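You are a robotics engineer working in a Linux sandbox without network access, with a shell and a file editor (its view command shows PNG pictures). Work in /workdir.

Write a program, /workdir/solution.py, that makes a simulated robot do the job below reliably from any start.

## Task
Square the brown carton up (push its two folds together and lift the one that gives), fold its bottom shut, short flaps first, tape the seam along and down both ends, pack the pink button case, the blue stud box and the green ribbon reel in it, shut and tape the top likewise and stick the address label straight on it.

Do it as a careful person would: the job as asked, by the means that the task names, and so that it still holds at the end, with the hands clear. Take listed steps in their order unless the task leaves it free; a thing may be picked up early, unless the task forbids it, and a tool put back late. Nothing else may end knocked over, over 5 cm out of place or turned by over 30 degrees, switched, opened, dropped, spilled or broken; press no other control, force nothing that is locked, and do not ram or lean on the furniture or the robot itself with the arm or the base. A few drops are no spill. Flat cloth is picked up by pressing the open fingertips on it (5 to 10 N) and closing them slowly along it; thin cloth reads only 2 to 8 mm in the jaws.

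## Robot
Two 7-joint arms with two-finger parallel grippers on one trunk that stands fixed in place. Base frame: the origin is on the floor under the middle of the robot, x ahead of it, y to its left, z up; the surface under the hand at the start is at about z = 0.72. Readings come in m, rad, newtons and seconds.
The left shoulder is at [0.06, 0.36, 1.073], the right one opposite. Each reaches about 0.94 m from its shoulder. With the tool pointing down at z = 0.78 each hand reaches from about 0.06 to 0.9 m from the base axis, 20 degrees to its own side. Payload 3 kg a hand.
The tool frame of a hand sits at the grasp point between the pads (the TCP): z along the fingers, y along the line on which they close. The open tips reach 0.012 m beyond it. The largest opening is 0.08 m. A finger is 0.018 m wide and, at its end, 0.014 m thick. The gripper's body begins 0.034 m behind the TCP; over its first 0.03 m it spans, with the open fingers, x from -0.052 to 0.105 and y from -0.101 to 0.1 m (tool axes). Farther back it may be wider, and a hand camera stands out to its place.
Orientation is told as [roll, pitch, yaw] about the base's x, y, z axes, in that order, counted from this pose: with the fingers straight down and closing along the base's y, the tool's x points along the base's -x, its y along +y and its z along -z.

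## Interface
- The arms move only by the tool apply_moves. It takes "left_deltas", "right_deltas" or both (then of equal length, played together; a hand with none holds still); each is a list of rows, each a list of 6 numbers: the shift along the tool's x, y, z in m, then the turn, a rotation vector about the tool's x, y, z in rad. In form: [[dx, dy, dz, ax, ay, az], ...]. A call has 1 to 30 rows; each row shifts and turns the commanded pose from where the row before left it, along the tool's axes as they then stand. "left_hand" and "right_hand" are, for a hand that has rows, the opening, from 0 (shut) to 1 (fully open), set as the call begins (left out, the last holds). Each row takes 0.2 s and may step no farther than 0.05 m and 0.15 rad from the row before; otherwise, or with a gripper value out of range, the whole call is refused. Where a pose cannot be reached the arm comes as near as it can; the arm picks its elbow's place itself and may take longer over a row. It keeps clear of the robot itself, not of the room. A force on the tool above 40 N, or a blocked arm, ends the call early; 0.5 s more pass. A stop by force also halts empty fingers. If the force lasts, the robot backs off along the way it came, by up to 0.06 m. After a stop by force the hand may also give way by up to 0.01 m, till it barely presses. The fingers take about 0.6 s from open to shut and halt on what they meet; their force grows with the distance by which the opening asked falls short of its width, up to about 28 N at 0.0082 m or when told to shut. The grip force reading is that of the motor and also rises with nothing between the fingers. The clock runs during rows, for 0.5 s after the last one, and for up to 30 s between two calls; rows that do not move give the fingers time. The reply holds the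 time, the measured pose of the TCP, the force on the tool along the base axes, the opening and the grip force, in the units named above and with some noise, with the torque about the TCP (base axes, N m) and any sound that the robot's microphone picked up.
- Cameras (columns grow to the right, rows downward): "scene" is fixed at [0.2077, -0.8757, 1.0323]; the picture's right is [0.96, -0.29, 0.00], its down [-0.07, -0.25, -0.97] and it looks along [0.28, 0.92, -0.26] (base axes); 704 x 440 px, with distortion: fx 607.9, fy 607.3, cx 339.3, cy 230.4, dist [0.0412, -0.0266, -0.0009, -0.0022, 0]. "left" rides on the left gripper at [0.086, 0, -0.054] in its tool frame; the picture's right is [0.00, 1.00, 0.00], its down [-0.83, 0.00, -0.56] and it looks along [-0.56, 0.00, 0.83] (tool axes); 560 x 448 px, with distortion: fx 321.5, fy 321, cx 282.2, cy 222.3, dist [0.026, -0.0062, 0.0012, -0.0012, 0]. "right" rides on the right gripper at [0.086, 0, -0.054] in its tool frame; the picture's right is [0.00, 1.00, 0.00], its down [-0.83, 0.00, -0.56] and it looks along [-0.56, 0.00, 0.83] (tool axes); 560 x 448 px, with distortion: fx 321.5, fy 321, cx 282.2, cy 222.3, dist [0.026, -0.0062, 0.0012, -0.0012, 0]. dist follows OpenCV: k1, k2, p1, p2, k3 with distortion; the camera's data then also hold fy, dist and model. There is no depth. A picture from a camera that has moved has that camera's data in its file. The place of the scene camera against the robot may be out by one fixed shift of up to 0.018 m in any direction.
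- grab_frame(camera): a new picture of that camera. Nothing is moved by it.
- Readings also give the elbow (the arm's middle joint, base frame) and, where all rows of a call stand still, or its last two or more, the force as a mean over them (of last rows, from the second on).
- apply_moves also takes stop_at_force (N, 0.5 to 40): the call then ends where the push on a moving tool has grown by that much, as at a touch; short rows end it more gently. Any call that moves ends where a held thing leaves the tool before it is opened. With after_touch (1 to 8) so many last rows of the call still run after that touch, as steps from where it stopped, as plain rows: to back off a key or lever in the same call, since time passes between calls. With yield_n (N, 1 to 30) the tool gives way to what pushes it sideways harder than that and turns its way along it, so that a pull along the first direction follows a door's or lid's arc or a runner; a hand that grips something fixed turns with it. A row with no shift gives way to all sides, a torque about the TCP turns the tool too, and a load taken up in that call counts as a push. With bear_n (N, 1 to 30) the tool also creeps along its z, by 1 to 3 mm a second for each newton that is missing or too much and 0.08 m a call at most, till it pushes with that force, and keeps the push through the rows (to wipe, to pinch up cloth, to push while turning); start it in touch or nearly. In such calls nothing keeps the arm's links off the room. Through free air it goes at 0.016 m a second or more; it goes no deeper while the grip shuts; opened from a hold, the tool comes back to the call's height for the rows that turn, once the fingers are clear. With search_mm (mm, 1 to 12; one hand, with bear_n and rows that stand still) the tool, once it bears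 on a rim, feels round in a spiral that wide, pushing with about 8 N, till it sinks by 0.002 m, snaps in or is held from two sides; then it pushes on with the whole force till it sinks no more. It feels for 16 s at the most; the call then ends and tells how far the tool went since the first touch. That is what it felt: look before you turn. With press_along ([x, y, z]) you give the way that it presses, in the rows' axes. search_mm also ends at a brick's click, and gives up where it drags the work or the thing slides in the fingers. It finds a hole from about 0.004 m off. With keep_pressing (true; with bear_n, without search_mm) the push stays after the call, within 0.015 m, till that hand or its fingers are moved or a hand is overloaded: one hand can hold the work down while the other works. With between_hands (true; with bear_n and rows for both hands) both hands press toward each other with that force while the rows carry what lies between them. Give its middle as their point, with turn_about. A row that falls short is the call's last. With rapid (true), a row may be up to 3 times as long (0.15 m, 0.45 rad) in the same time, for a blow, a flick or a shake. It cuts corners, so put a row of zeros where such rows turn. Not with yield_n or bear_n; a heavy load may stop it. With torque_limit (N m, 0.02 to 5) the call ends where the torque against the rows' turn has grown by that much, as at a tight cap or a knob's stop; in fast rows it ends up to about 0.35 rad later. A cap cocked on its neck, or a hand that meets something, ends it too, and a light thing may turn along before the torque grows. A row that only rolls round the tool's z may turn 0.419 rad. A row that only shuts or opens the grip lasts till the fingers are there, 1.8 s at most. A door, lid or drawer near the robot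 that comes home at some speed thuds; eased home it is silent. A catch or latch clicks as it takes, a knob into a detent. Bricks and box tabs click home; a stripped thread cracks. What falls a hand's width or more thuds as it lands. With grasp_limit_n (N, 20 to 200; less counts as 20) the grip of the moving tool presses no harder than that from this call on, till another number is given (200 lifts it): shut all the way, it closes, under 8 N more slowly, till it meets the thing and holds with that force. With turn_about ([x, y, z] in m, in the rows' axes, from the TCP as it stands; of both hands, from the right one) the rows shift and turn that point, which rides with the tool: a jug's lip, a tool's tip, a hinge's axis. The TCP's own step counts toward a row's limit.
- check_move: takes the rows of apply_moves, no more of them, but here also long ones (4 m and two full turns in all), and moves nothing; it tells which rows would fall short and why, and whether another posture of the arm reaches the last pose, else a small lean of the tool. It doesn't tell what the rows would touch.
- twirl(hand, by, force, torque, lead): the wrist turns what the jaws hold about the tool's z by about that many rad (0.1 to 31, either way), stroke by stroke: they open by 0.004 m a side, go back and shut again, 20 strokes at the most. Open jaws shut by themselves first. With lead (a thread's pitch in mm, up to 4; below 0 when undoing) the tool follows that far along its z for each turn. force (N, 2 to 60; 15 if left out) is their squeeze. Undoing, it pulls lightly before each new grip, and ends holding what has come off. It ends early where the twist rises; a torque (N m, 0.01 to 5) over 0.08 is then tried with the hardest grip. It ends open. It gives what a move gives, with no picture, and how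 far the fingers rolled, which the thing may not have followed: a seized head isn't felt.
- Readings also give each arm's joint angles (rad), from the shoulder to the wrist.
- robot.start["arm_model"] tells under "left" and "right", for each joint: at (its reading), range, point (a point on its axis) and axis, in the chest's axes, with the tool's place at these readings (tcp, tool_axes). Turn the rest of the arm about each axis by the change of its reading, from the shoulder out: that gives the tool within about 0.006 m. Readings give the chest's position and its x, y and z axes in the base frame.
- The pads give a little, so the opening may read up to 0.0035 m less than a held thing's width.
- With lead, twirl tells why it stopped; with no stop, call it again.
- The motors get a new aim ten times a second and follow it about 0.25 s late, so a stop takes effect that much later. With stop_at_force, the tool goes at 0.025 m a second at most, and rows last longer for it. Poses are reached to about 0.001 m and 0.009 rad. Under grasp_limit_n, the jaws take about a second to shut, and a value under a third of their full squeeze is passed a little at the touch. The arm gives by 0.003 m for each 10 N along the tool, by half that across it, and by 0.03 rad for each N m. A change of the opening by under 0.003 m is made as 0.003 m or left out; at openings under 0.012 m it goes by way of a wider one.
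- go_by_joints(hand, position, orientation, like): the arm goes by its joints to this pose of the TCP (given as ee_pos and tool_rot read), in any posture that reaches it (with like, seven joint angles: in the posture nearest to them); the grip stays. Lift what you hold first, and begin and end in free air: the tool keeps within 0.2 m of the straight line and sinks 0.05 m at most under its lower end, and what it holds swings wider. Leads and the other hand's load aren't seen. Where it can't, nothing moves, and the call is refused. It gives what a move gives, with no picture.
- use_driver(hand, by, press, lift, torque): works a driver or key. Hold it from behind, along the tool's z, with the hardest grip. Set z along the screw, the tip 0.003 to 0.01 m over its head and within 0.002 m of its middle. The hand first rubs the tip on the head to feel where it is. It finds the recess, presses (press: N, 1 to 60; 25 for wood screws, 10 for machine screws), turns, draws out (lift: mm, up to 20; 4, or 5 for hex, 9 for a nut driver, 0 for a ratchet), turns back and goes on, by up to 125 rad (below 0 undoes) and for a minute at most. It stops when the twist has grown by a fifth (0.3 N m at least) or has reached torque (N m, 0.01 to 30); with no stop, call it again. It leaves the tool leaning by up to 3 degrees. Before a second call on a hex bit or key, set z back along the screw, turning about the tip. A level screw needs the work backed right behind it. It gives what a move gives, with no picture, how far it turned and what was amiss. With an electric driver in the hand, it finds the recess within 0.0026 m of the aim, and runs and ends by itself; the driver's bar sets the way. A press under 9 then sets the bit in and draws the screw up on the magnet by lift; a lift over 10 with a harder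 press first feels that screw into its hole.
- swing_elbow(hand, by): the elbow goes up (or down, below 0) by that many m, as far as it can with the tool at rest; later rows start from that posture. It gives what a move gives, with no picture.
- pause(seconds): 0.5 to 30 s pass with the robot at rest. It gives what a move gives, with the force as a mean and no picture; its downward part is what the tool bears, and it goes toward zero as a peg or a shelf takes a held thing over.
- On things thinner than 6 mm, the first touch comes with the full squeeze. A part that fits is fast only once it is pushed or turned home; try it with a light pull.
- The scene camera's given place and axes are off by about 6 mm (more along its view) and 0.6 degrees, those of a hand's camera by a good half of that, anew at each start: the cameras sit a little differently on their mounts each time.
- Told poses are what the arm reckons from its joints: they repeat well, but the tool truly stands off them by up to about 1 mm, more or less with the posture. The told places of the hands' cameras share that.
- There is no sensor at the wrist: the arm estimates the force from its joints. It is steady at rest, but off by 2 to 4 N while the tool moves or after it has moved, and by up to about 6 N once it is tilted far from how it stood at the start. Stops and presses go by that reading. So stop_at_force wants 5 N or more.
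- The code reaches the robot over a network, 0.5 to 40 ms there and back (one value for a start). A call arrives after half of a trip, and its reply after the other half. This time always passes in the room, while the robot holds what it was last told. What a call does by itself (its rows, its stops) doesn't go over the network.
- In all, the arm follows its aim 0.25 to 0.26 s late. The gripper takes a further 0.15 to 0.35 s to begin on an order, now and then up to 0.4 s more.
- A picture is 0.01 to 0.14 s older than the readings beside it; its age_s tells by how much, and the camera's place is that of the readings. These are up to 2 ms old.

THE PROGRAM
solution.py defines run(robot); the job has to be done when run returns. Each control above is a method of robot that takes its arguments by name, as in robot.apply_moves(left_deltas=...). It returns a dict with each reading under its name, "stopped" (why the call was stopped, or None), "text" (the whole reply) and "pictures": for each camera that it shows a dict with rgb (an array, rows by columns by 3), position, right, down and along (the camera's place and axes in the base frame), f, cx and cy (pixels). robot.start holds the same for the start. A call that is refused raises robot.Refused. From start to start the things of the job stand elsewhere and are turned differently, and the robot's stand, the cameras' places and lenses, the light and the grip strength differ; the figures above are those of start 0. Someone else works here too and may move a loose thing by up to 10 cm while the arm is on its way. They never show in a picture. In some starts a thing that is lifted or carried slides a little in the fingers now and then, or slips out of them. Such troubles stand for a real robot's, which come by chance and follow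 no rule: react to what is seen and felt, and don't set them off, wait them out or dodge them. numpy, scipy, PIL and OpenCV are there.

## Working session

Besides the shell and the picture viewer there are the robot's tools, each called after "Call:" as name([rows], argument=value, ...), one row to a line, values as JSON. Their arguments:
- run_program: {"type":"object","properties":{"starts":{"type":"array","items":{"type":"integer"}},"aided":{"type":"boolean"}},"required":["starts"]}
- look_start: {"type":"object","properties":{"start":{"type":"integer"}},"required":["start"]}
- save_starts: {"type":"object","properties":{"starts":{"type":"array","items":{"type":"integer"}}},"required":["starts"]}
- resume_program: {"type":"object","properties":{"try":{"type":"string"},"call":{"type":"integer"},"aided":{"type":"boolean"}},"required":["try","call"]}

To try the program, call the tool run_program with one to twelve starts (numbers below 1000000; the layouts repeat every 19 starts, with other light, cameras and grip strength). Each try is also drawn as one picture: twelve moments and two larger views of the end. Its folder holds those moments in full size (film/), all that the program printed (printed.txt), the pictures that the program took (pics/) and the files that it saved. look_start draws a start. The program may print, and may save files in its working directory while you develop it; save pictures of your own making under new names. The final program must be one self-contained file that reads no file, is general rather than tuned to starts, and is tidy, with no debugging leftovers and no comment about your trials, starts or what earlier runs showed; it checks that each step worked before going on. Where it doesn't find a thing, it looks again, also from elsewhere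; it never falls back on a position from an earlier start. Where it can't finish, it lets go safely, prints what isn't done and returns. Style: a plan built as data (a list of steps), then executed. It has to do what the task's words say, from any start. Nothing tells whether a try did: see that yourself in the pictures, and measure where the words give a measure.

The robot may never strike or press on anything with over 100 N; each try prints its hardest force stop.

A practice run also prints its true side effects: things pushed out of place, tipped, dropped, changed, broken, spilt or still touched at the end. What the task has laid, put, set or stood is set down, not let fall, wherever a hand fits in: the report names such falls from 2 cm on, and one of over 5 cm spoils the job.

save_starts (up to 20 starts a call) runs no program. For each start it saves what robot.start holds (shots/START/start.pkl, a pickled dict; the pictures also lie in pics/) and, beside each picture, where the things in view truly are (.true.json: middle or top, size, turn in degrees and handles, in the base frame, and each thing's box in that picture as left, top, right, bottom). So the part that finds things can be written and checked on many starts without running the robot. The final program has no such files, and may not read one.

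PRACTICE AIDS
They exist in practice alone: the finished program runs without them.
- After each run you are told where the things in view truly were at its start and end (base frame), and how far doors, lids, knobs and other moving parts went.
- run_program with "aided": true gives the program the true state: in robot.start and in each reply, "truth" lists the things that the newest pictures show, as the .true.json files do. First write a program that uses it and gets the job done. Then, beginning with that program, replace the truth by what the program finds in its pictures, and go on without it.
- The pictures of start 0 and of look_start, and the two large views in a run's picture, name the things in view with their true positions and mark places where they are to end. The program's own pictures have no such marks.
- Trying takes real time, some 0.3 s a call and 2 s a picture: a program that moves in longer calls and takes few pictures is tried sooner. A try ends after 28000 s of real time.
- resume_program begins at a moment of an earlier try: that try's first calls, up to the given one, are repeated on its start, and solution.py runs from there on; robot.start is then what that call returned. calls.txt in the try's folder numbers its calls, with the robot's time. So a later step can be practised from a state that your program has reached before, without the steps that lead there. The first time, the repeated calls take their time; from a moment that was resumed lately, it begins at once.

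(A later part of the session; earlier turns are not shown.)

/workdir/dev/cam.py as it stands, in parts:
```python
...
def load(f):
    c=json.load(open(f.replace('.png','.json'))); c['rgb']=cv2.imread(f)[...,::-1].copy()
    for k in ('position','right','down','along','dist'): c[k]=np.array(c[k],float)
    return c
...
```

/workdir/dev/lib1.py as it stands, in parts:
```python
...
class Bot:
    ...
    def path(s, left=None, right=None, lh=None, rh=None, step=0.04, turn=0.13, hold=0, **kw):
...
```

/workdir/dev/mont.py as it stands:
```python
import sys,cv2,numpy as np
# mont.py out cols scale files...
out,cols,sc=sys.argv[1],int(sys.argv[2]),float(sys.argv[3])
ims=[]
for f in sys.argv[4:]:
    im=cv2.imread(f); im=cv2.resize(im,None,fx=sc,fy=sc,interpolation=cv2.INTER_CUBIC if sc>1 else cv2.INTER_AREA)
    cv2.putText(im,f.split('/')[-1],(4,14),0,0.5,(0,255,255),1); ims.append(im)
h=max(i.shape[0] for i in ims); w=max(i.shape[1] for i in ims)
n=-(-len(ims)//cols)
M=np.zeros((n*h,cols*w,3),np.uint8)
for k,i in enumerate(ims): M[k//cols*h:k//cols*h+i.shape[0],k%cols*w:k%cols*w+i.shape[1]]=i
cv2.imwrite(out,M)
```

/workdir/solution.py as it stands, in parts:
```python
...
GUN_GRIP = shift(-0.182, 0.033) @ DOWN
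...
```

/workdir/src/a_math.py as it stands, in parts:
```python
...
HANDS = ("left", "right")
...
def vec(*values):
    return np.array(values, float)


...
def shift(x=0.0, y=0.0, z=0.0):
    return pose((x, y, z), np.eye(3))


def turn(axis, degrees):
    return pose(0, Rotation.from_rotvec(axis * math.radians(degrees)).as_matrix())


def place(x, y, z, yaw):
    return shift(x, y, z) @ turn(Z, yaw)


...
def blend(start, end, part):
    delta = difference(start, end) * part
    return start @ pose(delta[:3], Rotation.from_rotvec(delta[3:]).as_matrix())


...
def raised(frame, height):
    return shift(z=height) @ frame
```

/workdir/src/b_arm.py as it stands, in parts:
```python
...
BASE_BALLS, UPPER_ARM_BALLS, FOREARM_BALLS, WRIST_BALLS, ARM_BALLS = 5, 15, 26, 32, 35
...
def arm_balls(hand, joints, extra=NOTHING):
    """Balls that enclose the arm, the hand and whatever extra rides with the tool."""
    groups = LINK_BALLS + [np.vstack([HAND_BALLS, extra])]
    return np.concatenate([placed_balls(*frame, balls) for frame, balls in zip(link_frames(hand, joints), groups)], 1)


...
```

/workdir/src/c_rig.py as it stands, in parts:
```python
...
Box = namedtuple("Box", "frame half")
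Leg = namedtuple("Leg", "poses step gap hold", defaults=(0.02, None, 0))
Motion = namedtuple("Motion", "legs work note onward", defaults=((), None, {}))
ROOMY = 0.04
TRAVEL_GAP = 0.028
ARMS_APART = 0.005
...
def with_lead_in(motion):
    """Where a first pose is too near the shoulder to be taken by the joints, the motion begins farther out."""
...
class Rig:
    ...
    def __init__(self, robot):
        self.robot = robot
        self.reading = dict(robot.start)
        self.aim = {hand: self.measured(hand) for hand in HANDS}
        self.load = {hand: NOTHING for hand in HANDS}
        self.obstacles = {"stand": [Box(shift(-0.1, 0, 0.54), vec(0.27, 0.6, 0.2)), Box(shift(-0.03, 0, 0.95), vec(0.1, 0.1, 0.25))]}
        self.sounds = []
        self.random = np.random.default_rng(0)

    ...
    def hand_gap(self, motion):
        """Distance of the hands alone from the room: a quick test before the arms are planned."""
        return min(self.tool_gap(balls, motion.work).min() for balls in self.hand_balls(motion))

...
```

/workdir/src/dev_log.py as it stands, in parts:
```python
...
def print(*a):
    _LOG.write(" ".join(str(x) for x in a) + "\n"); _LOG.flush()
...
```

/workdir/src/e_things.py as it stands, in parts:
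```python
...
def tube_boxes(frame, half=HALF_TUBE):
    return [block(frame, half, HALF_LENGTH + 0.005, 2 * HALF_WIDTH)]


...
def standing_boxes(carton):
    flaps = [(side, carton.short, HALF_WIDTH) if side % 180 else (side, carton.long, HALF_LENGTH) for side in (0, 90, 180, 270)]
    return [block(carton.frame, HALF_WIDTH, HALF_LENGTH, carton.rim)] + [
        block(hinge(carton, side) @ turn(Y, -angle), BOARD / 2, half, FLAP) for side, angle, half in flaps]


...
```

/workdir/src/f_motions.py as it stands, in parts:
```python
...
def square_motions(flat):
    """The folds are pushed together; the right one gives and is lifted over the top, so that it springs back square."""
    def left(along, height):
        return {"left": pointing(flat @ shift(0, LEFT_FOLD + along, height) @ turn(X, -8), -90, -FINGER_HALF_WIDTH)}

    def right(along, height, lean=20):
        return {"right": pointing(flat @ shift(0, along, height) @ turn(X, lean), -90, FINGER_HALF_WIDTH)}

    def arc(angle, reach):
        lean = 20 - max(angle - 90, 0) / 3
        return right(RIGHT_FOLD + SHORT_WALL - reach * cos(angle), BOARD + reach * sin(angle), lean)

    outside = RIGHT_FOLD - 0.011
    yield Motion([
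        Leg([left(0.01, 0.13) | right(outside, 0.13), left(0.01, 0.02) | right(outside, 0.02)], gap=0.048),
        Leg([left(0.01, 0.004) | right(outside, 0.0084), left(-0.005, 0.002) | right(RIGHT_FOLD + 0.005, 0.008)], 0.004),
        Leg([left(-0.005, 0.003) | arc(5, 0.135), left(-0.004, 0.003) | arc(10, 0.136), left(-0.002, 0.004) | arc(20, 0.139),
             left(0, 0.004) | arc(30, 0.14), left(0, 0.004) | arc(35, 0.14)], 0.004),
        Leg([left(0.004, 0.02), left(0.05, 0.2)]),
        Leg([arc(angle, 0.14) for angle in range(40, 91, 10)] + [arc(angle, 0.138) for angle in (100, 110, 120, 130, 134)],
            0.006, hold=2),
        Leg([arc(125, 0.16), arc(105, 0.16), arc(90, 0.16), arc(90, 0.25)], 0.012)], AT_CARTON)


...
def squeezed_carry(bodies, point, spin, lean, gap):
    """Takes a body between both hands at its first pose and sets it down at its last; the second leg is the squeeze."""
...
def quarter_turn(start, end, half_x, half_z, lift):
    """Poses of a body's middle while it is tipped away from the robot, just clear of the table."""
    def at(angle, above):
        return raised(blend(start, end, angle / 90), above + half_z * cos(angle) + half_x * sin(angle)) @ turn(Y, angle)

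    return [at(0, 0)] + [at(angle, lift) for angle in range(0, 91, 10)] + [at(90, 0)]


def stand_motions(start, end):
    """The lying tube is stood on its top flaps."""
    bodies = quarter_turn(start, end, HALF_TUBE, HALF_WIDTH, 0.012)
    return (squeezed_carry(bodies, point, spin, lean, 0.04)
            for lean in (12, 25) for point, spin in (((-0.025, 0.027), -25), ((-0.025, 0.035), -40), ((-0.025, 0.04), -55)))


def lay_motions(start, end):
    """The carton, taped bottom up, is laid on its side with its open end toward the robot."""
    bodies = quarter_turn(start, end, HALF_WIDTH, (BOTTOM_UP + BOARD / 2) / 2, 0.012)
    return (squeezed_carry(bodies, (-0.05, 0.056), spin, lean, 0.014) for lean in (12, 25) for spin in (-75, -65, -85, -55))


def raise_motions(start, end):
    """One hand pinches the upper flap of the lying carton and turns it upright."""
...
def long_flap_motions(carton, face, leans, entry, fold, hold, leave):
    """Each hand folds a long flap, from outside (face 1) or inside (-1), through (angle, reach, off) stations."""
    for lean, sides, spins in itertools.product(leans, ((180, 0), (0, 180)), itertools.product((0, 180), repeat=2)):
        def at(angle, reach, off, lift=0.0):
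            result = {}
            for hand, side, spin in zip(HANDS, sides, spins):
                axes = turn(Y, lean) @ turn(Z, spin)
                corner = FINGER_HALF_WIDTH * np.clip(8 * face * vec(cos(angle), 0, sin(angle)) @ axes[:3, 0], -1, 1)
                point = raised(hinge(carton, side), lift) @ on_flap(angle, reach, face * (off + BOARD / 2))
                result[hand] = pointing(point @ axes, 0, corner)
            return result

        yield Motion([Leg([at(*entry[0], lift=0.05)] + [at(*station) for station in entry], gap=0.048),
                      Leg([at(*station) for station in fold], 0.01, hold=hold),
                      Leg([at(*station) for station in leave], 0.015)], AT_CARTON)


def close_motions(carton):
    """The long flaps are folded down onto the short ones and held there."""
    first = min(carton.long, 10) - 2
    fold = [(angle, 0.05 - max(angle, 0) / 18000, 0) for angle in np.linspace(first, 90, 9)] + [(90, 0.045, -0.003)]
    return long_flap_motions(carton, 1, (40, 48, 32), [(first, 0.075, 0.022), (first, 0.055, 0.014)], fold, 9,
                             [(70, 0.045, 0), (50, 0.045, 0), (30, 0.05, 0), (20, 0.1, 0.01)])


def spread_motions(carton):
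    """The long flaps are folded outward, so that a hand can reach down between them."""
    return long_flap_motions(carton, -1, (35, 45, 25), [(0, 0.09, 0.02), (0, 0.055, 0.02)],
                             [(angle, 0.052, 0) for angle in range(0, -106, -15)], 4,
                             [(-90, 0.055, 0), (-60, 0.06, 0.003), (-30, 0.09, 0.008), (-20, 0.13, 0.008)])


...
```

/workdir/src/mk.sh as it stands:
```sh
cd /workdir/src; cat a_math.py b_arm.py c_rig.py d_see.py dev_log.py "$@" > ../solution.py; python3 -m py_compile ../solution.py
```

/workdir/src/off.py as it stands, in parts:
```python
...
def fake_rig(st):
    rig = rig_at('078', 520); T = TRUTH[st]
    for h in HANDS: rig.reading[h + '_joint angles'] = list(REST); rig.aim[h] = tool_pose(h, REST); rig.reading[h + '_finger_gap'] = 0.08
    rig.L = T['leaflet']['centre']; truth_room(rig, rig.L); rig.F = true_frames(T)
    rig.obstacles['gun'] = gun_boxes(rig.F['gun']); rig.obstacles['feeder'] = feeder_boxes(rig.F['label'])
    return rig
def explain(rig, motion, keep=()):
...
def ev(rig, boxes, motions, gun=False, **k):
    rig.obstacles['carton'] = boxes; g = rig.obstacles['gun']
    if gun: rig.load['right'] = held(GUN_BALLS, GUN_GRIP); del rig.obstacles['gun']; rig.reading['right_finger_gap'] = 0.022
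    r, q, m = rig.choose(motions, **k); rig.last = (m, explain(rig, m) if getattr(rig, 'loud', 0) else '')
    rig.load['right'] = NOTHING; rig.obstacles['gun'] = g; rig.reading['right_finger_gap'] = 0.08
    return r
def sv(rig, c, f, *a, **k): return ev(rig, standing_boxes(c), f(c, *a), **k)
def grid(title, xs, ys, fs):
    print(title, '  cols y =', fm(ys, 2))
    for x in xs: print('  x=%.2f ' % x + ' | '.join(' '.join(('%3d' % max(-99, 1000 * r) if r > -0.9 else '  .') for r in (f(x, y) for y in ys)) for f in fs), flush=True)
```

```bash
cd /workdir; cat > /tmp/f.py <<'E'
import sys,glob,json,numpy as np
sys.path.insert(0,'/workdir/dev'); import cam
out=[]
for f in glob.glob('runs/*/pics/*.json')+glob.glob('shots/*/pics/*[et].json'):
    if 'true' in f: continue
    c=json.load(open(f))
    for k in ('position','right','down','along','dist'): c[k]=np.array(c[k],float)
    P=np.array([[0,0,0.8],[0,0,1.05]]); z=(P-c['position'])@c['along']
    if (z>0.1).all():
        d=P-c['position']; t=np.abs(d@c['right']/z).max()/0.8, np.abs(d@c['down']/z).max()/0.65
        if max(t)<(1 if 'scene' not in f else 0.6): out.append((round(max(t),2),f))
print(len(out),sorted(out)[:12])
E
python3 /tmp/f.py; grep -h -B3 -A3 "REFUSED 474\|REFUSED 529" runs/*/log.txt | cut -c1-200 | head -20
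```

```text
18 [(np.float64(0.4), 'runs/019_start8/pics/098_left.json'), (np.float64(0.42), 'runs/019_start8/pics/099_right.json'), (np.float64(0.44), 'runs/046_start8/pics/237_right.json'), (np.float64(0.63), 'runs/046_start8/pics/241_right.json'), (np.float64(0.65), 'runs/019_start8/pics/089_left.json'), (np.float64(0.7), 'runs/067_start8/pics/524_right.json'), (np.float64(0.72), 'runs/019_start8/pics/095_left.json'), (np.float64(0.73), 'runs/019_start8/pics/092_left.json'), (np.float64(0.87), 'runs/038_start8/pics/093_right.json'), (np.float64(0.87), 'runs/038_start8/pics/098_right.json'), (np.float64(0.89), 'runs/018_start8/pics/107_right.json'), (np.float64(0.94), 'runs/018_start8/pics/106_left.json')]
* 470 lifted bt=47 fb=90 ft=48 rw=89 [0.472, -0.172, 0.77] -133.0 90
  rate 0.013 {'r': '-0.32 1.04 0.97 1.46 0.67 1.58 1.25', 'l': '-0.96 -0.60 1.99 2.15 0.10 0.52 1.12'}
  travel 473 right 1 off 0.03 t=860
  REFUSED 474 the robot refused go_by_joints: it found no way there; nothing moved left -0.53 -1.48 1.32 2.07 0.25 1.09 1.01
  [475] l p=0.340 -0.098 1.172 e=0.8 0.1 -0.6 F=5.4 -6.4 1.3 g=0.0698
  travel 476 left 2 off 0.04 t=868
* 479 ready bb=90 bt=47 bw=91 fb=90 ft=48 lb=90 lt=87 lw=89 rt=87 rw=89 [0.472, -0.172, 0.77] -133.0 90
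--
  travel 524 right 2 off 2.40 t=952
(0, 55)
* 526 wall bb=90 bt=90 bw=91 ft=90 lb=90 lt=90 lw=89 [0.472, -0.172, 0.77] -133.0 90
  REFUSED 529 the robot refused go_by_joints: it found no way there; nothing moved left -0.99 -1.19 1.92 1.57 0.79 1.26 1.65
  travel 530 left 1 off 0.39 t=962
(0, 55)
* 531 wall bb=90 bt=90 bw=91 ft=90 lt=90 lw=89 rb=90 rt=90 rw=89 [0.472, -0.172, 0.77] -133.0 90
```

```bash
cd /workdir; python3 dev/mont.py /tmp/m.png 3 0.8 runs/019_start8/pics/098_left.png runs/046_start8/pics/237_right.png runs/067_start8/pics/524_right.png
```

```text
(no output)
```

View /tmp/m.png

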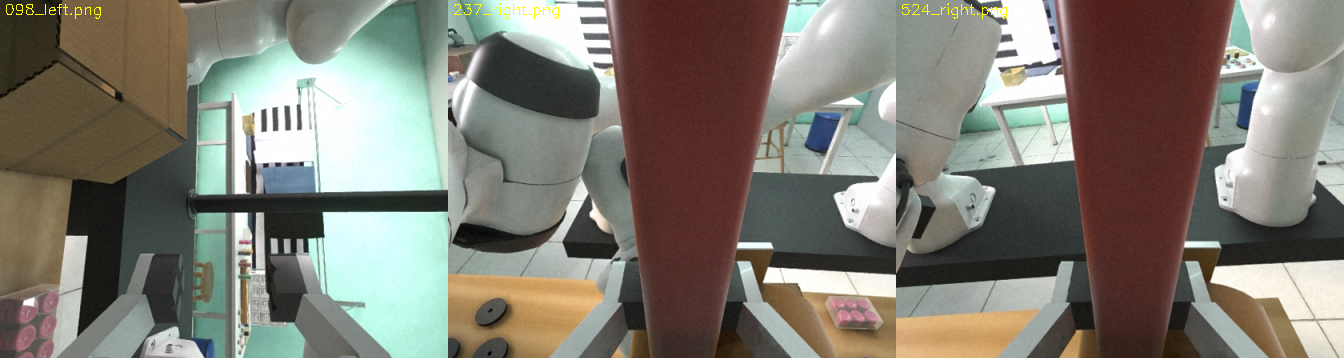

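```bash
cat > /tmp/t.py <<'E'
exec(open('/workdir/src/off.py').read())
sys.path.insert(0,'/workdir/dev'); import cam
c=cam.load('/workdir/runs/019_start8/pics/098_left.png'); print('foot',cam.onz(c,[(193/0.8,203/0.8),(193/0.8,193/0.8),(193/0.8,213/0.8)],0.74))
def near(h,q):
    b=arm_balls(h,q)[0][BASE_BALLS:]; out=[]
    for x in (-0.1,0.0):
        d=np.hypot(b[:,0]-x,b[:,1])-b[:,3]; k=d.argmin(); out.append('x%.1f: %.3f b%d z%.2f'%(x,d[k],k+5,b[k,2]))
    return min(np.hypot(b[:,0],b[:,1])-b[:,3]),' | '.join(out)
for h,q in (('right','0.47 1.07 0.27 0.92 0.88 2.38 1.12'),('left','-0.53 -1.48 1.32 2.07 0.25 1.09 1.01'),('left','-0.99 -1.19 1.92 1.57 0.79 1.26 1.65'),('left','-0.13 -0.51 1.45 1.52 0.19 1.09 1.21')):
    print('refused',h,near(h,vec(*map(float,q.split())))[1])
R=[]
for f in glob.glob('/workdir/runs/*/reps.pkl'):
    for n,r in pickle.load(open(f,'rb')).items():
        for h in HANDS:
            if r['control']!='grab_frame': R.append((*near(h,vec(*r[h+'_joint angles'])),r['control'],f[14:24],n,h))
R.sort(); seen=set()
for r in R:
    if (r[1],r[2]) not in seen and len(seen)<14: print(r[1:]); seen.add((r[1],r[2]))
E
python3 /tmp/t.py
```

```text
foot [[-0.1676 -0.0089  0.74  ]
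 [-0.165  -0.0381  0.74  ]
 [-0.1703  0.0201  0.74  ]]
refused right x-0.1: 0.264 b6 z1.07 | x0.0: 0.239 b6 z1.07
refused left x-0.1: -0.033 b18 z1.16 | x0.0: -0.015 b23 z1.23
refused left x-0.1: -0.006 b17 z1.14 | x0.0: -0.003 b17 z1.14
refused left x-0.1: 0.004 b22 z1.45 | x0.0: -0.036 b24 z1.48Traceback (most recent call last):
  File "/tmp/t.py", line 15, in <module>
    if r['control']!='grab_frame': R.append((*near(h,vec(*r[h+'_joint angles'])),r['control'],f[14:24],n,h))
       ~^^^^^^^^^^^
KeyError: 'control'
```

```bash
cd /tmp; sed -i "s/r\['control'\]/r.get('control','?')/g" t.py; python3 t.py | tail -14
```

```text
('x-0.1: -0.002 b18 z1.28 | x0.0: -0.044 b21 z1.30', 'apply_moves', '074_start8', 475, 'left')
('x-0.1: -0.008 b18 z1.18 | x0.0: -0.043 b22 z1.10', 'apply_moves', '063_start8', 411, 'left')
('x-0.1: 0.061 b30 z0.97 | x0.0: -0.038 b30 z0.97', 'go_by_joints', '054_start8', 233, 'left')
('x-0.1: 0.046 b19 z1.30 | x0.0: -0.037 b18 z1.27', 'go_by_joints', '066_start8', 439, 'left')
('x-0.1: 0.047 b19 z1.30 | x0.0: -0.036 b18 z1.27', 'apply_moves', '067_start8', 443, 'left')
('x-0.1: 0.047 b19 z1.30 | x0.0: -0.036 b18 z1.27', 'go_by_joints', '066_start8', 441, 'left')
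('x-0.1: 0.036 b16 z1.19 | x0.0: -0.036 b17 z1.21', 'apply_moves', '078_start8', 530, 'left')
('x-0.1: 0.047 b19 z1.30 | x0.0: -0.035 b18 z1.27', 'go_by_joints', '066_start8', 440, 'left')
('x-0.1: 0.032 b16 z1.19 | x0.0: -0.034 b19 z1.21', 'pause', '063_start8', 415, 'left')
('x-0.1: 0.032 b16 z1.19 | x0.0: -0.033 b19 z1.21', 'apply_moves', '063_start8', 414, 'left')
('x-0.1: 0.013 b18 z1.23 | x0.0: -0.026 b22 z1.16', 'go_by_joints', '063_start8', 408, 'left')
('x-0.1: 0.022 b17 z1.21 | x0.0: -0.026 b19 z1.25', 'go_by_joints', '059_start8', 300, 'left')
('x-0.1: 0.040 b17 z1.24 | x0.0: -0.024 b18 z1.22', 'pause', '056_start8', 279, 'left')
('x-0.1: 0.040 b17 z1.24 | x0.0: -0.024 b18 z1.22', 'apply_moves', '056_start8', 278, 'left')
```

```bash
cd /workdir/src; python3 - <<'E'
s=open('c_rig.py').read()
s=s.replace('''        self.obstacles = {"stand": [Box(shift(-0.1, 0, 0.54), vec(0.27, 0.6, 0.2)), Box(shift(-0.03, 0, 0.95), vec(0.1, 0.1, 0.25))]}
''','''        self.obstacles = {"stand": STAND}
''')
s=s.replace('''ROOMY = 0.04
''','''STAND = [Box(shift(-0.1, 0, 0.54), vec(0.27, 0.6, 0.2)), Box(shift(-0.167, 0, 1.2), vec(0.05, 0.05, 0.5)),
         Box(shift(-0.09, 0, 1.55), vec(0.12, 0.06, 0.12))]
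ROOMY = 0.04
''')
open('c_rig.py','w').write(s)
s=open('f_motions.py').read()
s=s.replace("Leg([left(0.004, 0.02), left(0.05, 0.2)]),","Leg([left(0.004, 0.02), left(0.02, 0.1), left(0.11, 0.22)]),")
open('f_motions.py','w').write(s)
E
cat > /tmp/t.py <<'E'
exec(open('/workdir/src/off.py').read())
P=lambda x,y,a=0: place(x,y,0.72,a); k=dict(enough=0.04)
rig=fake_rig(8); rig.loud=1
for c,f in ((Standing(P(0.44,-0.08),UPRIGHT,90,-55),close_motions),(Standing(P(0.44,-0.08),BOTTOM_UP,90,0),close_motions),(Standing(P(0.44,-0.08),UPRIGHT,0,0),spread_motions)):
    rig.obstacles['carton']=standing_boxes(c); print(f.__name__,c.rim)
    for i,m in enumerate(f(c)):
        if (i//4)%2==0: print('  ',i//8,i%8,'%d'%(1000*rig.hand_gap(m)),explain(rig,with_lead_in(m)))
E
python3 /tmp/t.py
```

```text
close_motions 0.099
   0 0 46 -34 arms @59%; 6 l:stand b17 @26%
   0 1 -13 -13 r:leaflet b53 @21%; 8 arms @72%
   0 2 46 8 arms @68%; 9 l:stand b17 @26%
   0 3 -13 -13 r:leaflet b53 @21%; -6 l:stand b19 @21%
   1 0 35 -24 arms @72%; -4 r:leaflet b30 @21%
   1 1 -21 -21 r:leaflet b53 @21%; 9 l:stand b17 @26%
   1 2 35 -9 l:stand b19 @21%; -4 r:leaflet b30 @21%
   1 3 -21 -21 r:leaflet b53 @21%; -19 l:stand b19 @21%
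   2 0 57 -30 arms @81%; 30 l:stand b17 @21%
   2 1 -4 -16 arms @72%; -4 r:leaflet b53 @21%
   2 2 57 -16 arms @68%; 19 l:stand b17 @21%
   2 3 -4 -4 r:leaflet b53 @21%; 13 arms @72%
close_motions 0.167
   0 0 153 -32 arms @63%; 35 l:stand b16 @69%
   0 1 92 8 arms @72%; 35 l:stand b16 @69%
   0 2 145 8 arms @68%; 34 l:stand b16 @69%
   0 3 92 28 arms @72%; 34 l:stand b16 @69%
   1 0 142 -24 arms @72%; 21 l:stand b16 @69%
   1 1 85 32 arms @72%; 40 l:stand b19 @86%
   1 2 129 32 arms @72%; 33 l:stand b16 @69%
   1 3 85 32 arms @72%; 33 l:stand b16 @69%
   2 0 164 -33 arms @50%; 39 l:stand b19 @95%
   2 1 102 -16 arms @72%; 39 l:stand b19 @95%
   2 2 161 -16 arms @68%; 39 l:stand b19 @95%
   2 3 102 13 arms @72%; 39 l:stand b19 @95%
spread_motions 0.099
   0 0 73 -34 arms @17%; 17 l:stand b17 @66%
   0 1 11 11 r:leaflet b53 @62%; 17 l:stand b17 @66%
   0 2 63 27 l:stand b16 @62%; 27 arms @0%
   0 3 11 11 r:leaflet b53 @62%; 20 l:stand b16 @62%
   1 0 58 8 arms @17%; 16 l:stand b16 @62%
   1 1 0 0 r:leaflet b53 @62%; 16 l:stand b16 @62%
   1 2 46 11 l:stand b17 @62%; 27 r:leaflet b30 @62% [l m0.03 s0.1]
   1 3 0 -4 l:stand b17 @62%; 0 r:leaflet b53 @62%
   2 0 86 -35 arms @34%; 86 r:leaflet b47 @62%
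   2 1 25 -8 arms @0%; 25 r:leaflet b53 @62%
   2 2 83 -8 arms @0%; 12 l:stand b17 @66%
   2 3 25 25 r:leaflet b53 @62%; 30 arms @0%
```

```bash
cd /workdir/src; python3 - <<'E'
s=open('f_motions.py').read()
s=s.replace('''    for lean, sides, spins in itertools.product(leans, ((180, 0), (0, 180)), itertools.product((0, 180), repeat=2)):''','''    for lean, sides, far_spin in itertools.product(leans, ((180, 0), (0, 180)), (0, 180)):''')
s=s.replace('''            for hand, side, spin in zip(HANDS, sides, spins):
                axes = turn(Y, lean) @ turn(Z, spin)
''','''            for hand, side in zip(HANDS, sides):
                axes = turn(Y, lean + max(angle, 0) / 10) @ turn(Z, side or far_spin)
''')
s=s.replace("long_flap_motions(carton, 1, (40, 48, 32),","long_flap_motions(carton, 1, (39, 33),")
s=s.replace("long_flap_motions(carton, -1, (35, 45, 25),","long_flap_motions(carton, -1, (36, 29),")
open('f_motions.py','w').write(s)
E
cat > /tmp/t.py <<'E'
exec(open('/workdir/src/off.py').read())
for st in map(int,sys.argv[1:]):
    rig=fake_rig(st); L=rig.L; P=lambda x,y,a=0: place(x,y,0.72,a); ys=L[1]+vec(-0.05,0,0.05,0.1); xs=L[0]-0.743+vec(0.38,0.42,0.46,0.50); k=dict(enough=0.03)
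    print('start',st,L)
    grid('stand | lay | raise | closeU | spread',xs,ys,[lambda x,y: ev(rig,tube_boxes(P(x,y)),stand_motions(P(x,y),P(x,y)),**k),
        lambda x,y: ev(rig,standing_boxes(Standing(P(x,y),BOTTOM_UP,90,90)),lay_motions(P(x,y),P(x,y)),**k), lambda x,y: ev(rig,tube_boxes(P(x,y),0.085),raise_motions(P(x,y),P(x,y)),**k),
        lambda x,y: sv(rig,Standing(P(x,y),UPRIGHT,90,-55),close_motions,**k),lambda x,y: sv(rig,Standing(P(x,y),UPRIGHT,0,0),spread_motions,**k)])
    S=P(L[0]-0.31,L[1]+0.04); ys=np.unique(np.round(L[1]+vec(-0.1,-0.05,0,0.05,0.1),3)); xs=L[0]-0.743+vec(0.35,0.39,0.43,0.47)
    for a in (-32,-42):
      grid('yaw %d: tape1B | tape1U | tape2B | turnB'%a,xs,ys,[lambda x,y: sv(rig,Standing(P(x,y,a),BOTTOM_UP,90,90),tape_start_motions,GUN_GRIP,gun=True,**k),lambda x,y: sv(rig,Standing(P(x,y,a),UPRIGHT,90,90),tape_start_motions,GUN_GRIP,gun=True,**k),
        lambda x,y: sv(rig,Standing(P(x,y,a),BOTTOM_UP,90,90),tape_end_motions,GUN_GRIP,gun=True,**k),lambda x,y: sv(rig,Standing(S,BOTTOM_UP,90,50),turn_motions,P(x,y,a),**k)])
E
export OMP_NUM_THREADS=1; time (python3 /tmp/t.py 8 11 > /tmp/a.txt & python3 /tmp/t.py 5 0 > /tmp/b.txt; wait); cat /tmp/a.txt /tmp/b.txt
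```

```text
start 8 [0.743, -0.11, 0.853]
stand | lay | raise | closeU | spread   cols y = -0.16 -0.11 -0.06 -0.01
  x=0.38  24  27  12  10 |  15  25 -35   . |  32  32  27  27 |  29  14  22  16 |  28  31  31  31
  x=0.42  18  36  23  10 |  26   2   3  11 |  41  41  41  41 |  19  12  12  12 |  31  29  31  31
  x=0.46  24  32  22  22 |  28  22  22  22 |  41  41  41  41 |  21  17  18  12 |  31  31  27  28
  x=0.50  17  14  16  18 |  24  22  22  22 |  41  41  41  41 |   8   8   8   . |  21  21  21  21
yaw -32: tape1B | tape1U | tape2B | turnB   cols y = -0.21 -0.16 -0.11 -0.06 -0.01
  x=0.35  18  23  30   8  23 |  19  23  35  36  28 |  19  28 -22 -19  49 |   .  46  55  66  54
  x=0.39  40  35  41  33  35 |  24  30  33  33   8 |  49  55  36  22  33 |   .  59  74  38  66
  x=0.43  38  41  41  41  41 |   1   1   1   1   0 |  48  55  55  55  55 |   .  33  47  58  44
  x=0.47   9   9   9   9   9 | -30 -30 -30 -30 -28 |  42  51  55  55  55 |  68  61  71  74  65
yaw -42: tape1B | tape1U | tape2B | turnB   cols y = -0.21 -0.16 -0.11 -0.06 -0.01
  x=0.35  16   4 -21  -6  21 |  17   4  -8   9  25 | -17 -23 -12 -36  16 |   .   .   .  41  73
  x=0.39  25  27  16  25  35 |  28  35  30  35  16 |  51 -24  -1  35  49 |  39  55  60  58  73
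  x=0.43  39  23  39  31  39 |   2   2   2   2   2 |  51  23   5  26  43 |  66  73  38  61  68
  x=0.47  10  10  10  10  10 | -29 -29 -29 -29 -29 |  51  51  46  45  51 |  73  49  66  70  65
start 11 [0.843, -0.21, 0.853]
stand | lay | raise | closeU | spread   cols y = -0.26 -0.21 -0.16 -0.11
  x=0.48  18  40  32  43 |  20  46  37  36 |  41  41  41  41 |  30  31  31  31 |  31  31  31  31
  x=0.52  18  34  29  22 |  22  35  31  31 |  41  41  41  41 |  12  29  31  12 |  31  31  31  31
  x=0.56  19  30  29  22 |  21  28  27  28 |  41  41  41  41 |  12  12   .   . |  31  31  31  31
  x=0.60  18  25  29  22 |  30  23  22  22 |  41  41  41  41 |   .   .   .   . |   6   6   6   .
yaw -32: tape1B | tape1U | tape2B | turnB   cols y = -0.31 -0.26 -0.21 -0.16 -0.11
  x=0.45  26  35  35  41  41 |  23  40  41  41  41 |  43  55  45  55  55 |  42  61  53  88  73
  x=0.49   5  12  17  35  35 |  11  15  32  33  33 |  43  54  41  47  55 |  42  70  74  56  48
  x=0.53   . -19 -22   .   . |   . -39 -34   .   . |  51  51  55  42  51 |  51  71  74  74  74
  x=0.57   .   .   .   .   . |   .   .   .   .   . |  48  46  55  41  55 |  69  73  74  74  73
yaw -42: tape1B | tape1U | tape2B | turnB   cols y = -0.31 -0.26 -0.21 -0.16 -0.11
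  x=0.45  39  41  41  35  34 |  41  41  41  41  41 |  42  51  51  51  42 |   .  58  67  73  73
  x=0.49  34  41  41  41  41 |  24  35  35  35  28 |  51  45  51  51  51 |  49  68  43  73  73
  x=0.53  -2   8  23  32  24 |  -6   2   2   2   2 |  51  41  51  51  51 |  67  73  73  54  55
  x=0.57   .   .   .   .   . |   .   .   .   .   . |   .  42  42  51  51 |   .  73  73  73  73
start 5 [0.743, -0.31, 0.853]
stand | lay | raise | closeU | spread   cols y = -0.36 -0.31 -0.26 -0.21
  x=0.38   9  22  32  43 |   3  24  37  36 |   5  28  32  32 | -81 -47   0  29 | -30 -13  21  46
  x=0.42   6  25  13  22 |   8  19  31  31 |  -2  24  41  41 | -44 -23  12  19 |   7  20  30  29
  x=0.46  20  30  29  22 |   8  11  12  29 |  41  35  41  41 | -21   8  21  21 |   6  31  31  31
  x=0.50  18  25  29  22 |   3  23  22  22 |  41  41  41  41 | -17   8   8   8 |  12  21  21  21
yaw -32: tape1B | tape1U | tape2B | turnB   cols y = -0.41 -0.36 -0.31 -0.26 -0.21
  x=0.35   .   3  23  26  18 |   .  11  11  23  19 |  48  39  39  43  19 |  40  30   .   .   .
  x=0.39   .   .  23  23  40 |   .  11  19  24  33 |  45  55  55  41  49 |  45  47   .   .   .
  x=0.43   .   .  30  37  38 |   .   .   1   1   1 |  41  40  43  39  48 |  50  64  61  47   .
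  x=0.47   .   .   9   9   9 |   .   . -30 -30 -30 |  59  43  45  55  42 |  64  64  64  64  64
yaw -42: tape1B | tape1U | tape2B | turnB   cols y = -0.41 -0.36 -0.31 -0.26 -0.21
  x=0.35   .  22  23  12  16 |   .  11  22  20  17 |  40  40  45  11 -17 |  23   .   .   .   .
  x=0.39   .  20  23  31  25 |   .  23  23  33  28 |  41  51  41  48  51 |  49   .   .   .   .
  x=0.43   .  35  36  41  39 |   .   2   2   2   2 |  51  51  42  51  51 |  64  64   .   .  65
  x=0.47   .   .  10  10  10 |   .   . -29 -29 -29 |   .  50  40  48  51 |   .  64  64   .  39
start 0 [0.743, -0.21, 0.853]
stand | lay | raise | closeU | spread   cols y = -0.26 -0.21 -0.16 -0.11
  x=0.38   9  18  22  14 |  11  21  31  31 |  32  32  32  32 |   0  29  29  14 |  21  46  28  31
  x=0.42  18  35  22  22 |   8  27  28  11 |  41  41  41  41 |  12  19  19  12 |  30  29  31  29
  x=0.46  20  32  22  22 |   2  22  22  22 |  41  41  41  41 |  21  21  21  17 |  31  31  31  31
  x=0.50  14  14  19  19 |  24  22  22  22 |  41  41  41  41 |   8   8   8   8 |  21  21  21  21
yaw -32: tape1B | tape1U | tape2B | turnB   cols y = -0.31 -0.26 -0.21 -0.16 -0.11
  x=0.35  23  26  18  23  30 |  11  23  19  23  34 |  39  43  19  28 -22 |   .   .   .   .   .
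  x=0.39  23  23  40  35  41 |  19  24  33  28   2 |  55  41  49  55  36 |   .   .   .   .  70
  x=0.43  30  37  38  41  41 |   1   1   1   1  -8 |  43  39  48  55  55 |  52  57   .  80  47
  x=0.47   9   9   9   9   9 | -30 -30 -30 -30 -30 |  45  55  42  51  55 |  64  70  70  40  42
yaw -42: tape1B | tape1U | tape2B | turnB   cols y = -0.31 -0.26 -0.21 -0.16 -0.11
  x=0.35  23  12  16   4 -21 |  22  20  17   4  -8 |  45  11 -17 -23 -12 |   .   .   .   .   .
  x=0.39  23  31  25  27  16 |  23  33  28  35   3 |  41  48  51 -24  -1 |   .   .   .  36  60
  x=0.43  36  41  39  23  39 |   2   2   2   2   2 |  42  51  51  23   5 |   .   .  65  70  40
  x=0.47  10  10  10  10  10 | -29 -29 -29 -29 -29 |  40  48  51  51  46 |  70   .  37  53  51
real	2m49.872s
user	4m58.578s
sys	0m16.708s
```

```bash
cat > /tmp/t.py <<'E'
exec(open('/workdir/src/off.py').read())
for st in map(int,sys.argv[1:]):
    rig=fake_rig(st); L=rig.L; P=lambda x,y,a=0: place(x,y,0.72,a); k=dict(enough=0.02)
    print('start',st,L)
    S=P(L[0]-0.31,L[1]+0.04); ys=L[1]+vec(0,0.05,0.1); xs=L[0]-0.743+vec(0.37,0.40)
    for a in (-12,-20,-28):
      grid('yaw %d: tape1B | tape1U | tuckB | tuckU | closeB | closeU | stand | lay'%a,xs,ys,[lambda x,y: sv(rig,Standing(P(x,y,a),BOTTOM_UP,90,90),tape_start_motions,GUN_GRIP,gun=True,**k),lambda x,y: sv(rig,Standing(P(x,y,a),UPRIGHT,90,90),tape_start_motions,GUN_GRIP,gun=True,**k),
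        lambda x,y: sv(rig,Standing(P(x,y,a),BOTTOM_UP,0,0),tuck_motions,**k),lambda x,y: sv(rig,Standing(P(x,y,a),UPRIGHT,0,-55),tuck_motions,**k),
        lambda x,y: sv(rig,Standing(P(x,y,a),BOTTOM_UP,90,0),close_motions,**k),lambda x,y: sv(rig,Standing(P(x,y,a),UPRIGHT,90,-55),close_motions,**k),
        lambda x,y: ev(rig,tube_boxes(S),stand_motions(S,P(x,y,a)),**k),lambda x,y: ev(rig,standing_boxes(Standing(P(x,y,a),BOTTOM_UP,90,90)),lay_motions(P(x,y,a),S),**k)])
E
export OMP_NUM_THREADS=1; time (python3 /tmp/t.py 8 11 > /tmp/a.txt & python3 /tmp/t.py 5 0 > /tmp/b.txt; wait); cat /tmp/a.txt /tmp/b.txt
```

```text
start 8 [0.743, -0.11, 0.853]
yaw -12: tape1B | tape1U | tuckB | tuckU | closeB | closeU | stand | lay   cols y = -0.11 -0.06 -0.01
  x=0.37  23  23  23 |  22  23  23 |  26  26  26 |  26  27  26 |  21  32  24 |   6  13  19 |  30  30  22 |   .   .   .
  x=0.40  23  21  21 |  21  21  18 |  27  26  26 |  26  27  26 |  25  18  32 |  22  17  29 |  23  29  22 |   .   .   .
yaw -20: tape1B | tape1U | tuckB | tuckU | closeB | closeU | stand | lay   cols y = -0.11 -0.06 -0.01
  x=0.37  22  23  23 |  23  23  23 |  26  26  27 |   .  26  26 |  32  32  32 |  11  19  31 |  32  36  23 |   .   .   .
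  x=0.40  23  23  23 |  23  23   6 |  26  26  27 |  26  26   9 |  32  32  32 |  26  28  31 |  29  33  22 |   .   .   .
yaw -28: tape1B | tape1U | tuckB | tuckU | closeB | closeU | stand | lay   cols y = -0.11 -0.06 -0.01
  x=0.37  20  23  23 |  23  23  18 |   .  26  27 |   .   .  18 |  32  32  32 |  31  31  31 |  35  40  29 |   .   .   .
  x=0.40  23  23  23 |  23  23   3 |  26  26  26 |  26  26   0 |  32  32  32 |  31  31  31 |  30  25  26 |   .   .   .
start 11 [0.843, -0.21, 0.853]
yaw -12: tape1B | tape1U | tuckB | tuckU | closeB | closeU | stand | lay   cols y = -0.21 -0.16 -0.11
  x=0.47 -16 -15 -22 | -18 -18 -41 |  27  26  26 |  26  26  26 |  32  32  32 |  31  28  21 |  28  22  23 |  29  29  29
  x=0.50 -44 -62   . | -62 -68   . |  26  26  26 |  26  26  26 |  31  32  32 |  31  31  26 |  27  20  23 |  29  29  29
yaw -20: tape1B | tape1U | tuckB | tuckU | closeB | closeU | stand | lay   cols y = -0.21 -0.16 -0.11
  x=0.47   7   8   3 |  11   5   0 |  26  26  26 |  26  26  26 |  32  32  32 |  28  20  31 |  33  22  29 |   .   .  -6
  x=0.50 -19 -29   . | -27 -43   . |  26  26  26 |  26  26  26 |  32  32  32 |  31  26  31 |  25  21  29 |  29  29  19
yaw -28: tape1B | tape1U | tuckB | tuckU | closeB | closeU | stand | lay   cols y = -0.21 -0.16 -0.11
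  x=0.47  20  21  22 |  20  21  23 |  26  26  26 |  26  26  26 |  32  32  32 |  31  31  31 |  33  31  20 |   .   .   .
  x=0.50   1   4   1 |  11   7 -14 |  26  26  26 |  26  26  26 |  32  32  32 |  31  31  31 |  33  31  39 |   .   .  19
start 5 [0.743, -0.31, 0.853]
yaw -12: tape1B | tape1U | tuckB | tuckU | closeB | closeU | stand | lay   cols y = -0.31 -0.26 -0.21
  x=0.37  14  23  22 |  23  23  19 |  26  26  26 |  26  26  26 |  21  32  28 |  12  31  29 |  28  23  19 |  19  19   .
  x=0.40  -1  13  23 |   9  23  17 |  26  26  26 |  26  26  26 |  29  32  25 |  19  30  18 |  27  21  11 |  19  19   .
yaw -20: tape1B | tape1U | tuckB | tuckU | closeB | closeU | stand | lay   cols y = -0.31 -0.26 -0.21
  x=0.37  10  17  23 |  19  13  23 |  26   .   . |  26   .   . |  32  23  32 |  31  22  24 |  32  25  12 |  19   .   .
  x=0.40  20  18  23 |  23  23  23 |  26  25  26 |  26  26  25 |  32  30  32 |  31  29  29 |  26  23  12 |  19   .   .
yaw -28: tape1B | tape1U | tuckB | tuckU | closeB | closeU | stand | lay   cols y = -0.31 -0.26 -0.21
  x=0.37  11  20  23 |  11  23  23 |   .   .   . |   .   .   . |  32  32  32 |  28  31  29 |  32  32  21 |   .   .   .
  x=0.40  23  23  23 |  17  23  23 |  26  26  26 |  26   .   . |  32  32  32 |  31  31  29 |  32  31  19 |   .   .   .
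start 0 [0.743, -0.21, 0.853]
yaw -12: tape1B | tape1U | tuckB | tuckU | closeB | closeU | stand | lay   cols y = -0.21 -0.16 -0.11
  x=0.37  22  23  23 |  19  23  22 |  26  26  26 |  26  26  26 |  28  32  21 |  29  24   6 |  29  29  22 |   .   .   .
  x=0.40  23  23  23 |  17  21  21 |  26  26  27 |  26  26  26 |  25  28  25 |  18  27  22 |  21  29  22 |   .   .   .
yaw -20: tape1B | tape1U | tuckB | tuckU | closeB | closeU | stand | lay   cols y = -0.21 -0.16 -0.11
  x=0.37  23  23  22 |  23  23  23 |   . -25  26 |   .   .   . |  32  32  32 |  24  10  11 |  32  37  23 |   .   .   .
  x=0.40  23  23  23 |  23  23  15 |  26  26  26 |  25  26  26 |  32  32  32 |  29  29  26 |  22  37  23 |   .   .   .
yaw -28: tape1B | tape1U | tuckB | tuckU | closeB | closeU | stand | lay   cols y = -0.21 -0.16 -0.11
  x=0.37  23  23  20 |  23  23  23 |   .   .   . |   .   .   . |  32  32  32 |  29  25  31 |  29  20   8 |   .   .   .
  x=0.40  23  23  23 |  23  23   0 |  26  26  26 |   .   .   5 |  32  32  32 |  29  20  31 |  29  20  30 |   .   .   .
real	1m39.495s
user	2m47.596s
sys	0m10.897s
```

```bash
cat > /tmp/t.py <<'E'
exec(open('/workdir/src/off.py').read())
P=lambda x,y,a=0: place(x,y,0.72,a); k=dict(enough=0.03)
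for st,(x,dy,a) in [((8,(0.39,0.02,-14)),(0,(0.39,0.03,-14)),(0,(0.40,0.0,-8))),((5,(0.39,0.07,-14)),(11,(0.45,0.03,-22)),(1,(0.42,0.03,-16)))][int(sys.argv[1])]:
    rig=fake_rig(st); L=rig.L; A=P(x,L[1]+dy,a); E=P(L[0]-0.3,L[1]+0.03,0); print(st,x,dy,a,'spins -85..-10')
    bodies=quarter_turn(A,E,HALF_WIDTH,0.0845,0.012)
    for lean in (12,25,40,55):
        print('  lean',lean,' '.join('%4d'%max(-999,1000*ev(rig,standing_boxes(Standing(A,BOTTOM_UP,90,90)),[squeezed_carry(bodies,(-0.05,0.056),sp,lean,0.014)],**k)) for sp in (-85,-70,-55,-40,-25,-10)))
E
export OMP_NUM_THREADS=1; time (python3 /tmp/t.py 0 > /tmp/a.txt & python3 /tmp/t.py 1 > /tmp/b.txt; wait); cat /tmp/a.txt /tmp/b.txt
```

```text
8 0.39 0.02 -14 spins -85..-10
  lean 12 -999 -999 -999 -999 -999 -999
  lean 25 -999 -999 -999 -999 -999 -999
  lean 40 -999 -999 -999 -999 -999 -999
  lean 55 -999 -999 -999 -999 -999 -999
0 0.39 0.03 -14 spins -85..-10
  lean 12 -999 -999 -999 -999 -999 -999
  lean 25 -999 -999 -999 -999 -999 -999
  lean 40 -999 -999 -999 -999 -999 -999
  lean 55 -999 -999 -999 -999 -999 -999
0 0.4 0.0 -8 spins -85..-10
  lean 12  -11   -4   -6  -24  -37  -37
  lean 25 -999 -999 -999 -999 -999  -32
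  lean 40 -999 -999 -999 -999 -999 -999
  lean 55 -999 -999 -999 -999 -999 -999
5 0.39 0.07 -14 spins -85..-10
  lean 12   20   16    1   -7  -12  -24
  lean 25 -999 -999 -999 -999 -999 -999
  lean 40 -999 -999 -999 -999 -999 -999
  lean 55 -999 -999 -999 -999 -999 -999
11 0.45 0.03 -22 spins -85..-10
  lean 12 -999 -999 -999 -999 -999 -999
  lean 25 -999 -999 -999 -999 -999 -999
  lean 40 -999 -999 -999 -999 -999 -999
  lean 55 -999 -999 -999 -999 -999 -999
1 0.42 0.03 -16 spins -85..-10
  lean 12 -999 -999 -999 -999 -999 -999
  lean 25 -999 -999 -999 -999 -999 -999
  lean 40 -999 -999 -999 -999 -999 -999
  lean 55 -999 -999 -999 -999 -999 -999
real	0m5.542s
user	0m10.306s
sys	0m0.157s
```

```bash
cat > /tmp/t.py <<'E'
exec(open('/workdir/src/off.py').read())
P=lambda x,y,a=0: place(x,y,0.72,a); k=dict(enough=0.03)
for st,(x,dy,a) in [((8,(0.39,0.02,-14)),(0,(0.39,0.03,-14)),(3,(0.40,0.04,-14))),((5,(0.39,0.07,-14)),(11,(0.45,0.03,-22)),(1,(0.42,0.03,-16)))][int(sys.argv[1])]:
    rig=fake_rig(st); L=rig.L; A=P(x,L[1]+dy,a); E=P(L[0]-0.3,L[1]+0.03,0); print(st,x,dy,a,'lay: spins -85,-70 for px -0.05,-0.025,0 | turn spins 0,25,50,75')
    bodies=quarter_turn(A,E,HALF_WIDTH,0.0845,0.012); B=standing_boxes(Standing(A,BOTTOM_UP,90,90))
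    tb=[A]+[raised(blend(A,E,p),0.004) for p in np.linspace(0,1,6)]+[E]
    for lean,l2 in ((12,62),(2,45),(-10,25)):
        print('  lean %3d'%lean,' '.join('%4d'%max(-999,1000*ev(rig,B,[squeezed_carry(bodies,(px,0.056),sp,lean,0.014)],**k)) for px in (-0.05,-0.025,0) for sp in (-85,-70)),'| lean',l2,
          ' '.join('%4d'%max(-999,1000*ev(rig,B,[squeezed_carry(tb,(0,0.13),sp,l2,0.05)],**k)) for sp in (0,25,50,75)))
E
export OMP_NUM_THREADS=1; time (python3 /tmp/t.py 0 > /tmp/a.txt & python3 /tmp/t.py 1 > /tmp/b.txt; wait); cat /tmp/a.txt /tmp/b.txt
```

```text
8 0.39 0.02 -14 lay: spins -85,-70 for px -0.05,-0.025,0 | turn spins 0,25,50,75
  lean  12 -999 -999 -999 -999 -999 -999 | lean 62 -999   69   33    5
  lean   2 -999 -999 -999 -999 -999 -999 | lean 45 -999   52   16   -9
  lean -10 -999  -33  -49  -51  -70  -68 | lean 25 -999   30   -3  -17
0 0.39 0.03 -14 lay: spins -85,-70 for px -0.05,-0.025,0 | turn spins 0,25,50,75
  lean  12 -999 -999 -999 -999  -27  -37 | lean 62 -999   68   34    4
  lean   2 -999 -999  -25  -28  -44  -44 | lean 45 -999   50   15  -16
  lean -10  -37  -31  -47  -43  -69  -63 | lean 25   41   29   -4  -32
3 0.4 0.04 -14 lay: spins -85,-70 for px -0.05,-0.025,0 | turn spins 0,25,50,75
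  lean  12 -999 -999    5  -12  -18  -28 | lean 62   63   69   33 -999
  lean   2    6   -2   -9  -23  -27  -27 | lean 45   84   58   27 -999
  lean -10  -20  -18  -45  -43  -67  -64 | lean 25   55   44   14 -999
5 0.39 0.07 -14 lay: spins -85,-70 for px -0.05,-0.025,0 | turn spins 0,25,50,75
  lean  12   20   16    5   -3  -11  -12 | lean 62   42   74   44 -999
  lean   2    6    3   -4   -9  -27  -27 | lean 45   85   57   21 -999
  lean -10  -20  -19  -45  -43  -68  -67 | lean 25   56   32    2 -999
11 0.45 0.03 -22 lay: spins -85,-70 for px -0.05,-0.025,0 | turn spins 0,25,50,75
  lean  12 -999 -999 -999 -999  -13 -999 | lean 62   74   74   51 -999
  lean   2 -999 -999   -5  -11  -27  -27 | lean 45   85   64   29 -999
  lean -10  -20  -18  -45  -43  -69  -66 | lean 25   56   36    9 -999
1 0.42 0.03 -16 lay: spins -85,-70 for px -0.05,-0.025,0 | turn spins 0,25,50,75
  lean  12 -999 -999 -999 -999 -999 -999 | lean 62   54   74   42   21
  lean   2 -999 -999  -16  -25  -38  -40 | lean 45 -999   61   24    7
  lean -10  -22  -21  -45  -43  -67  -68 | lean 25   57   34    5   -6
real	0m11.396s
user	0m21.827s
sys	0m0.174s
```

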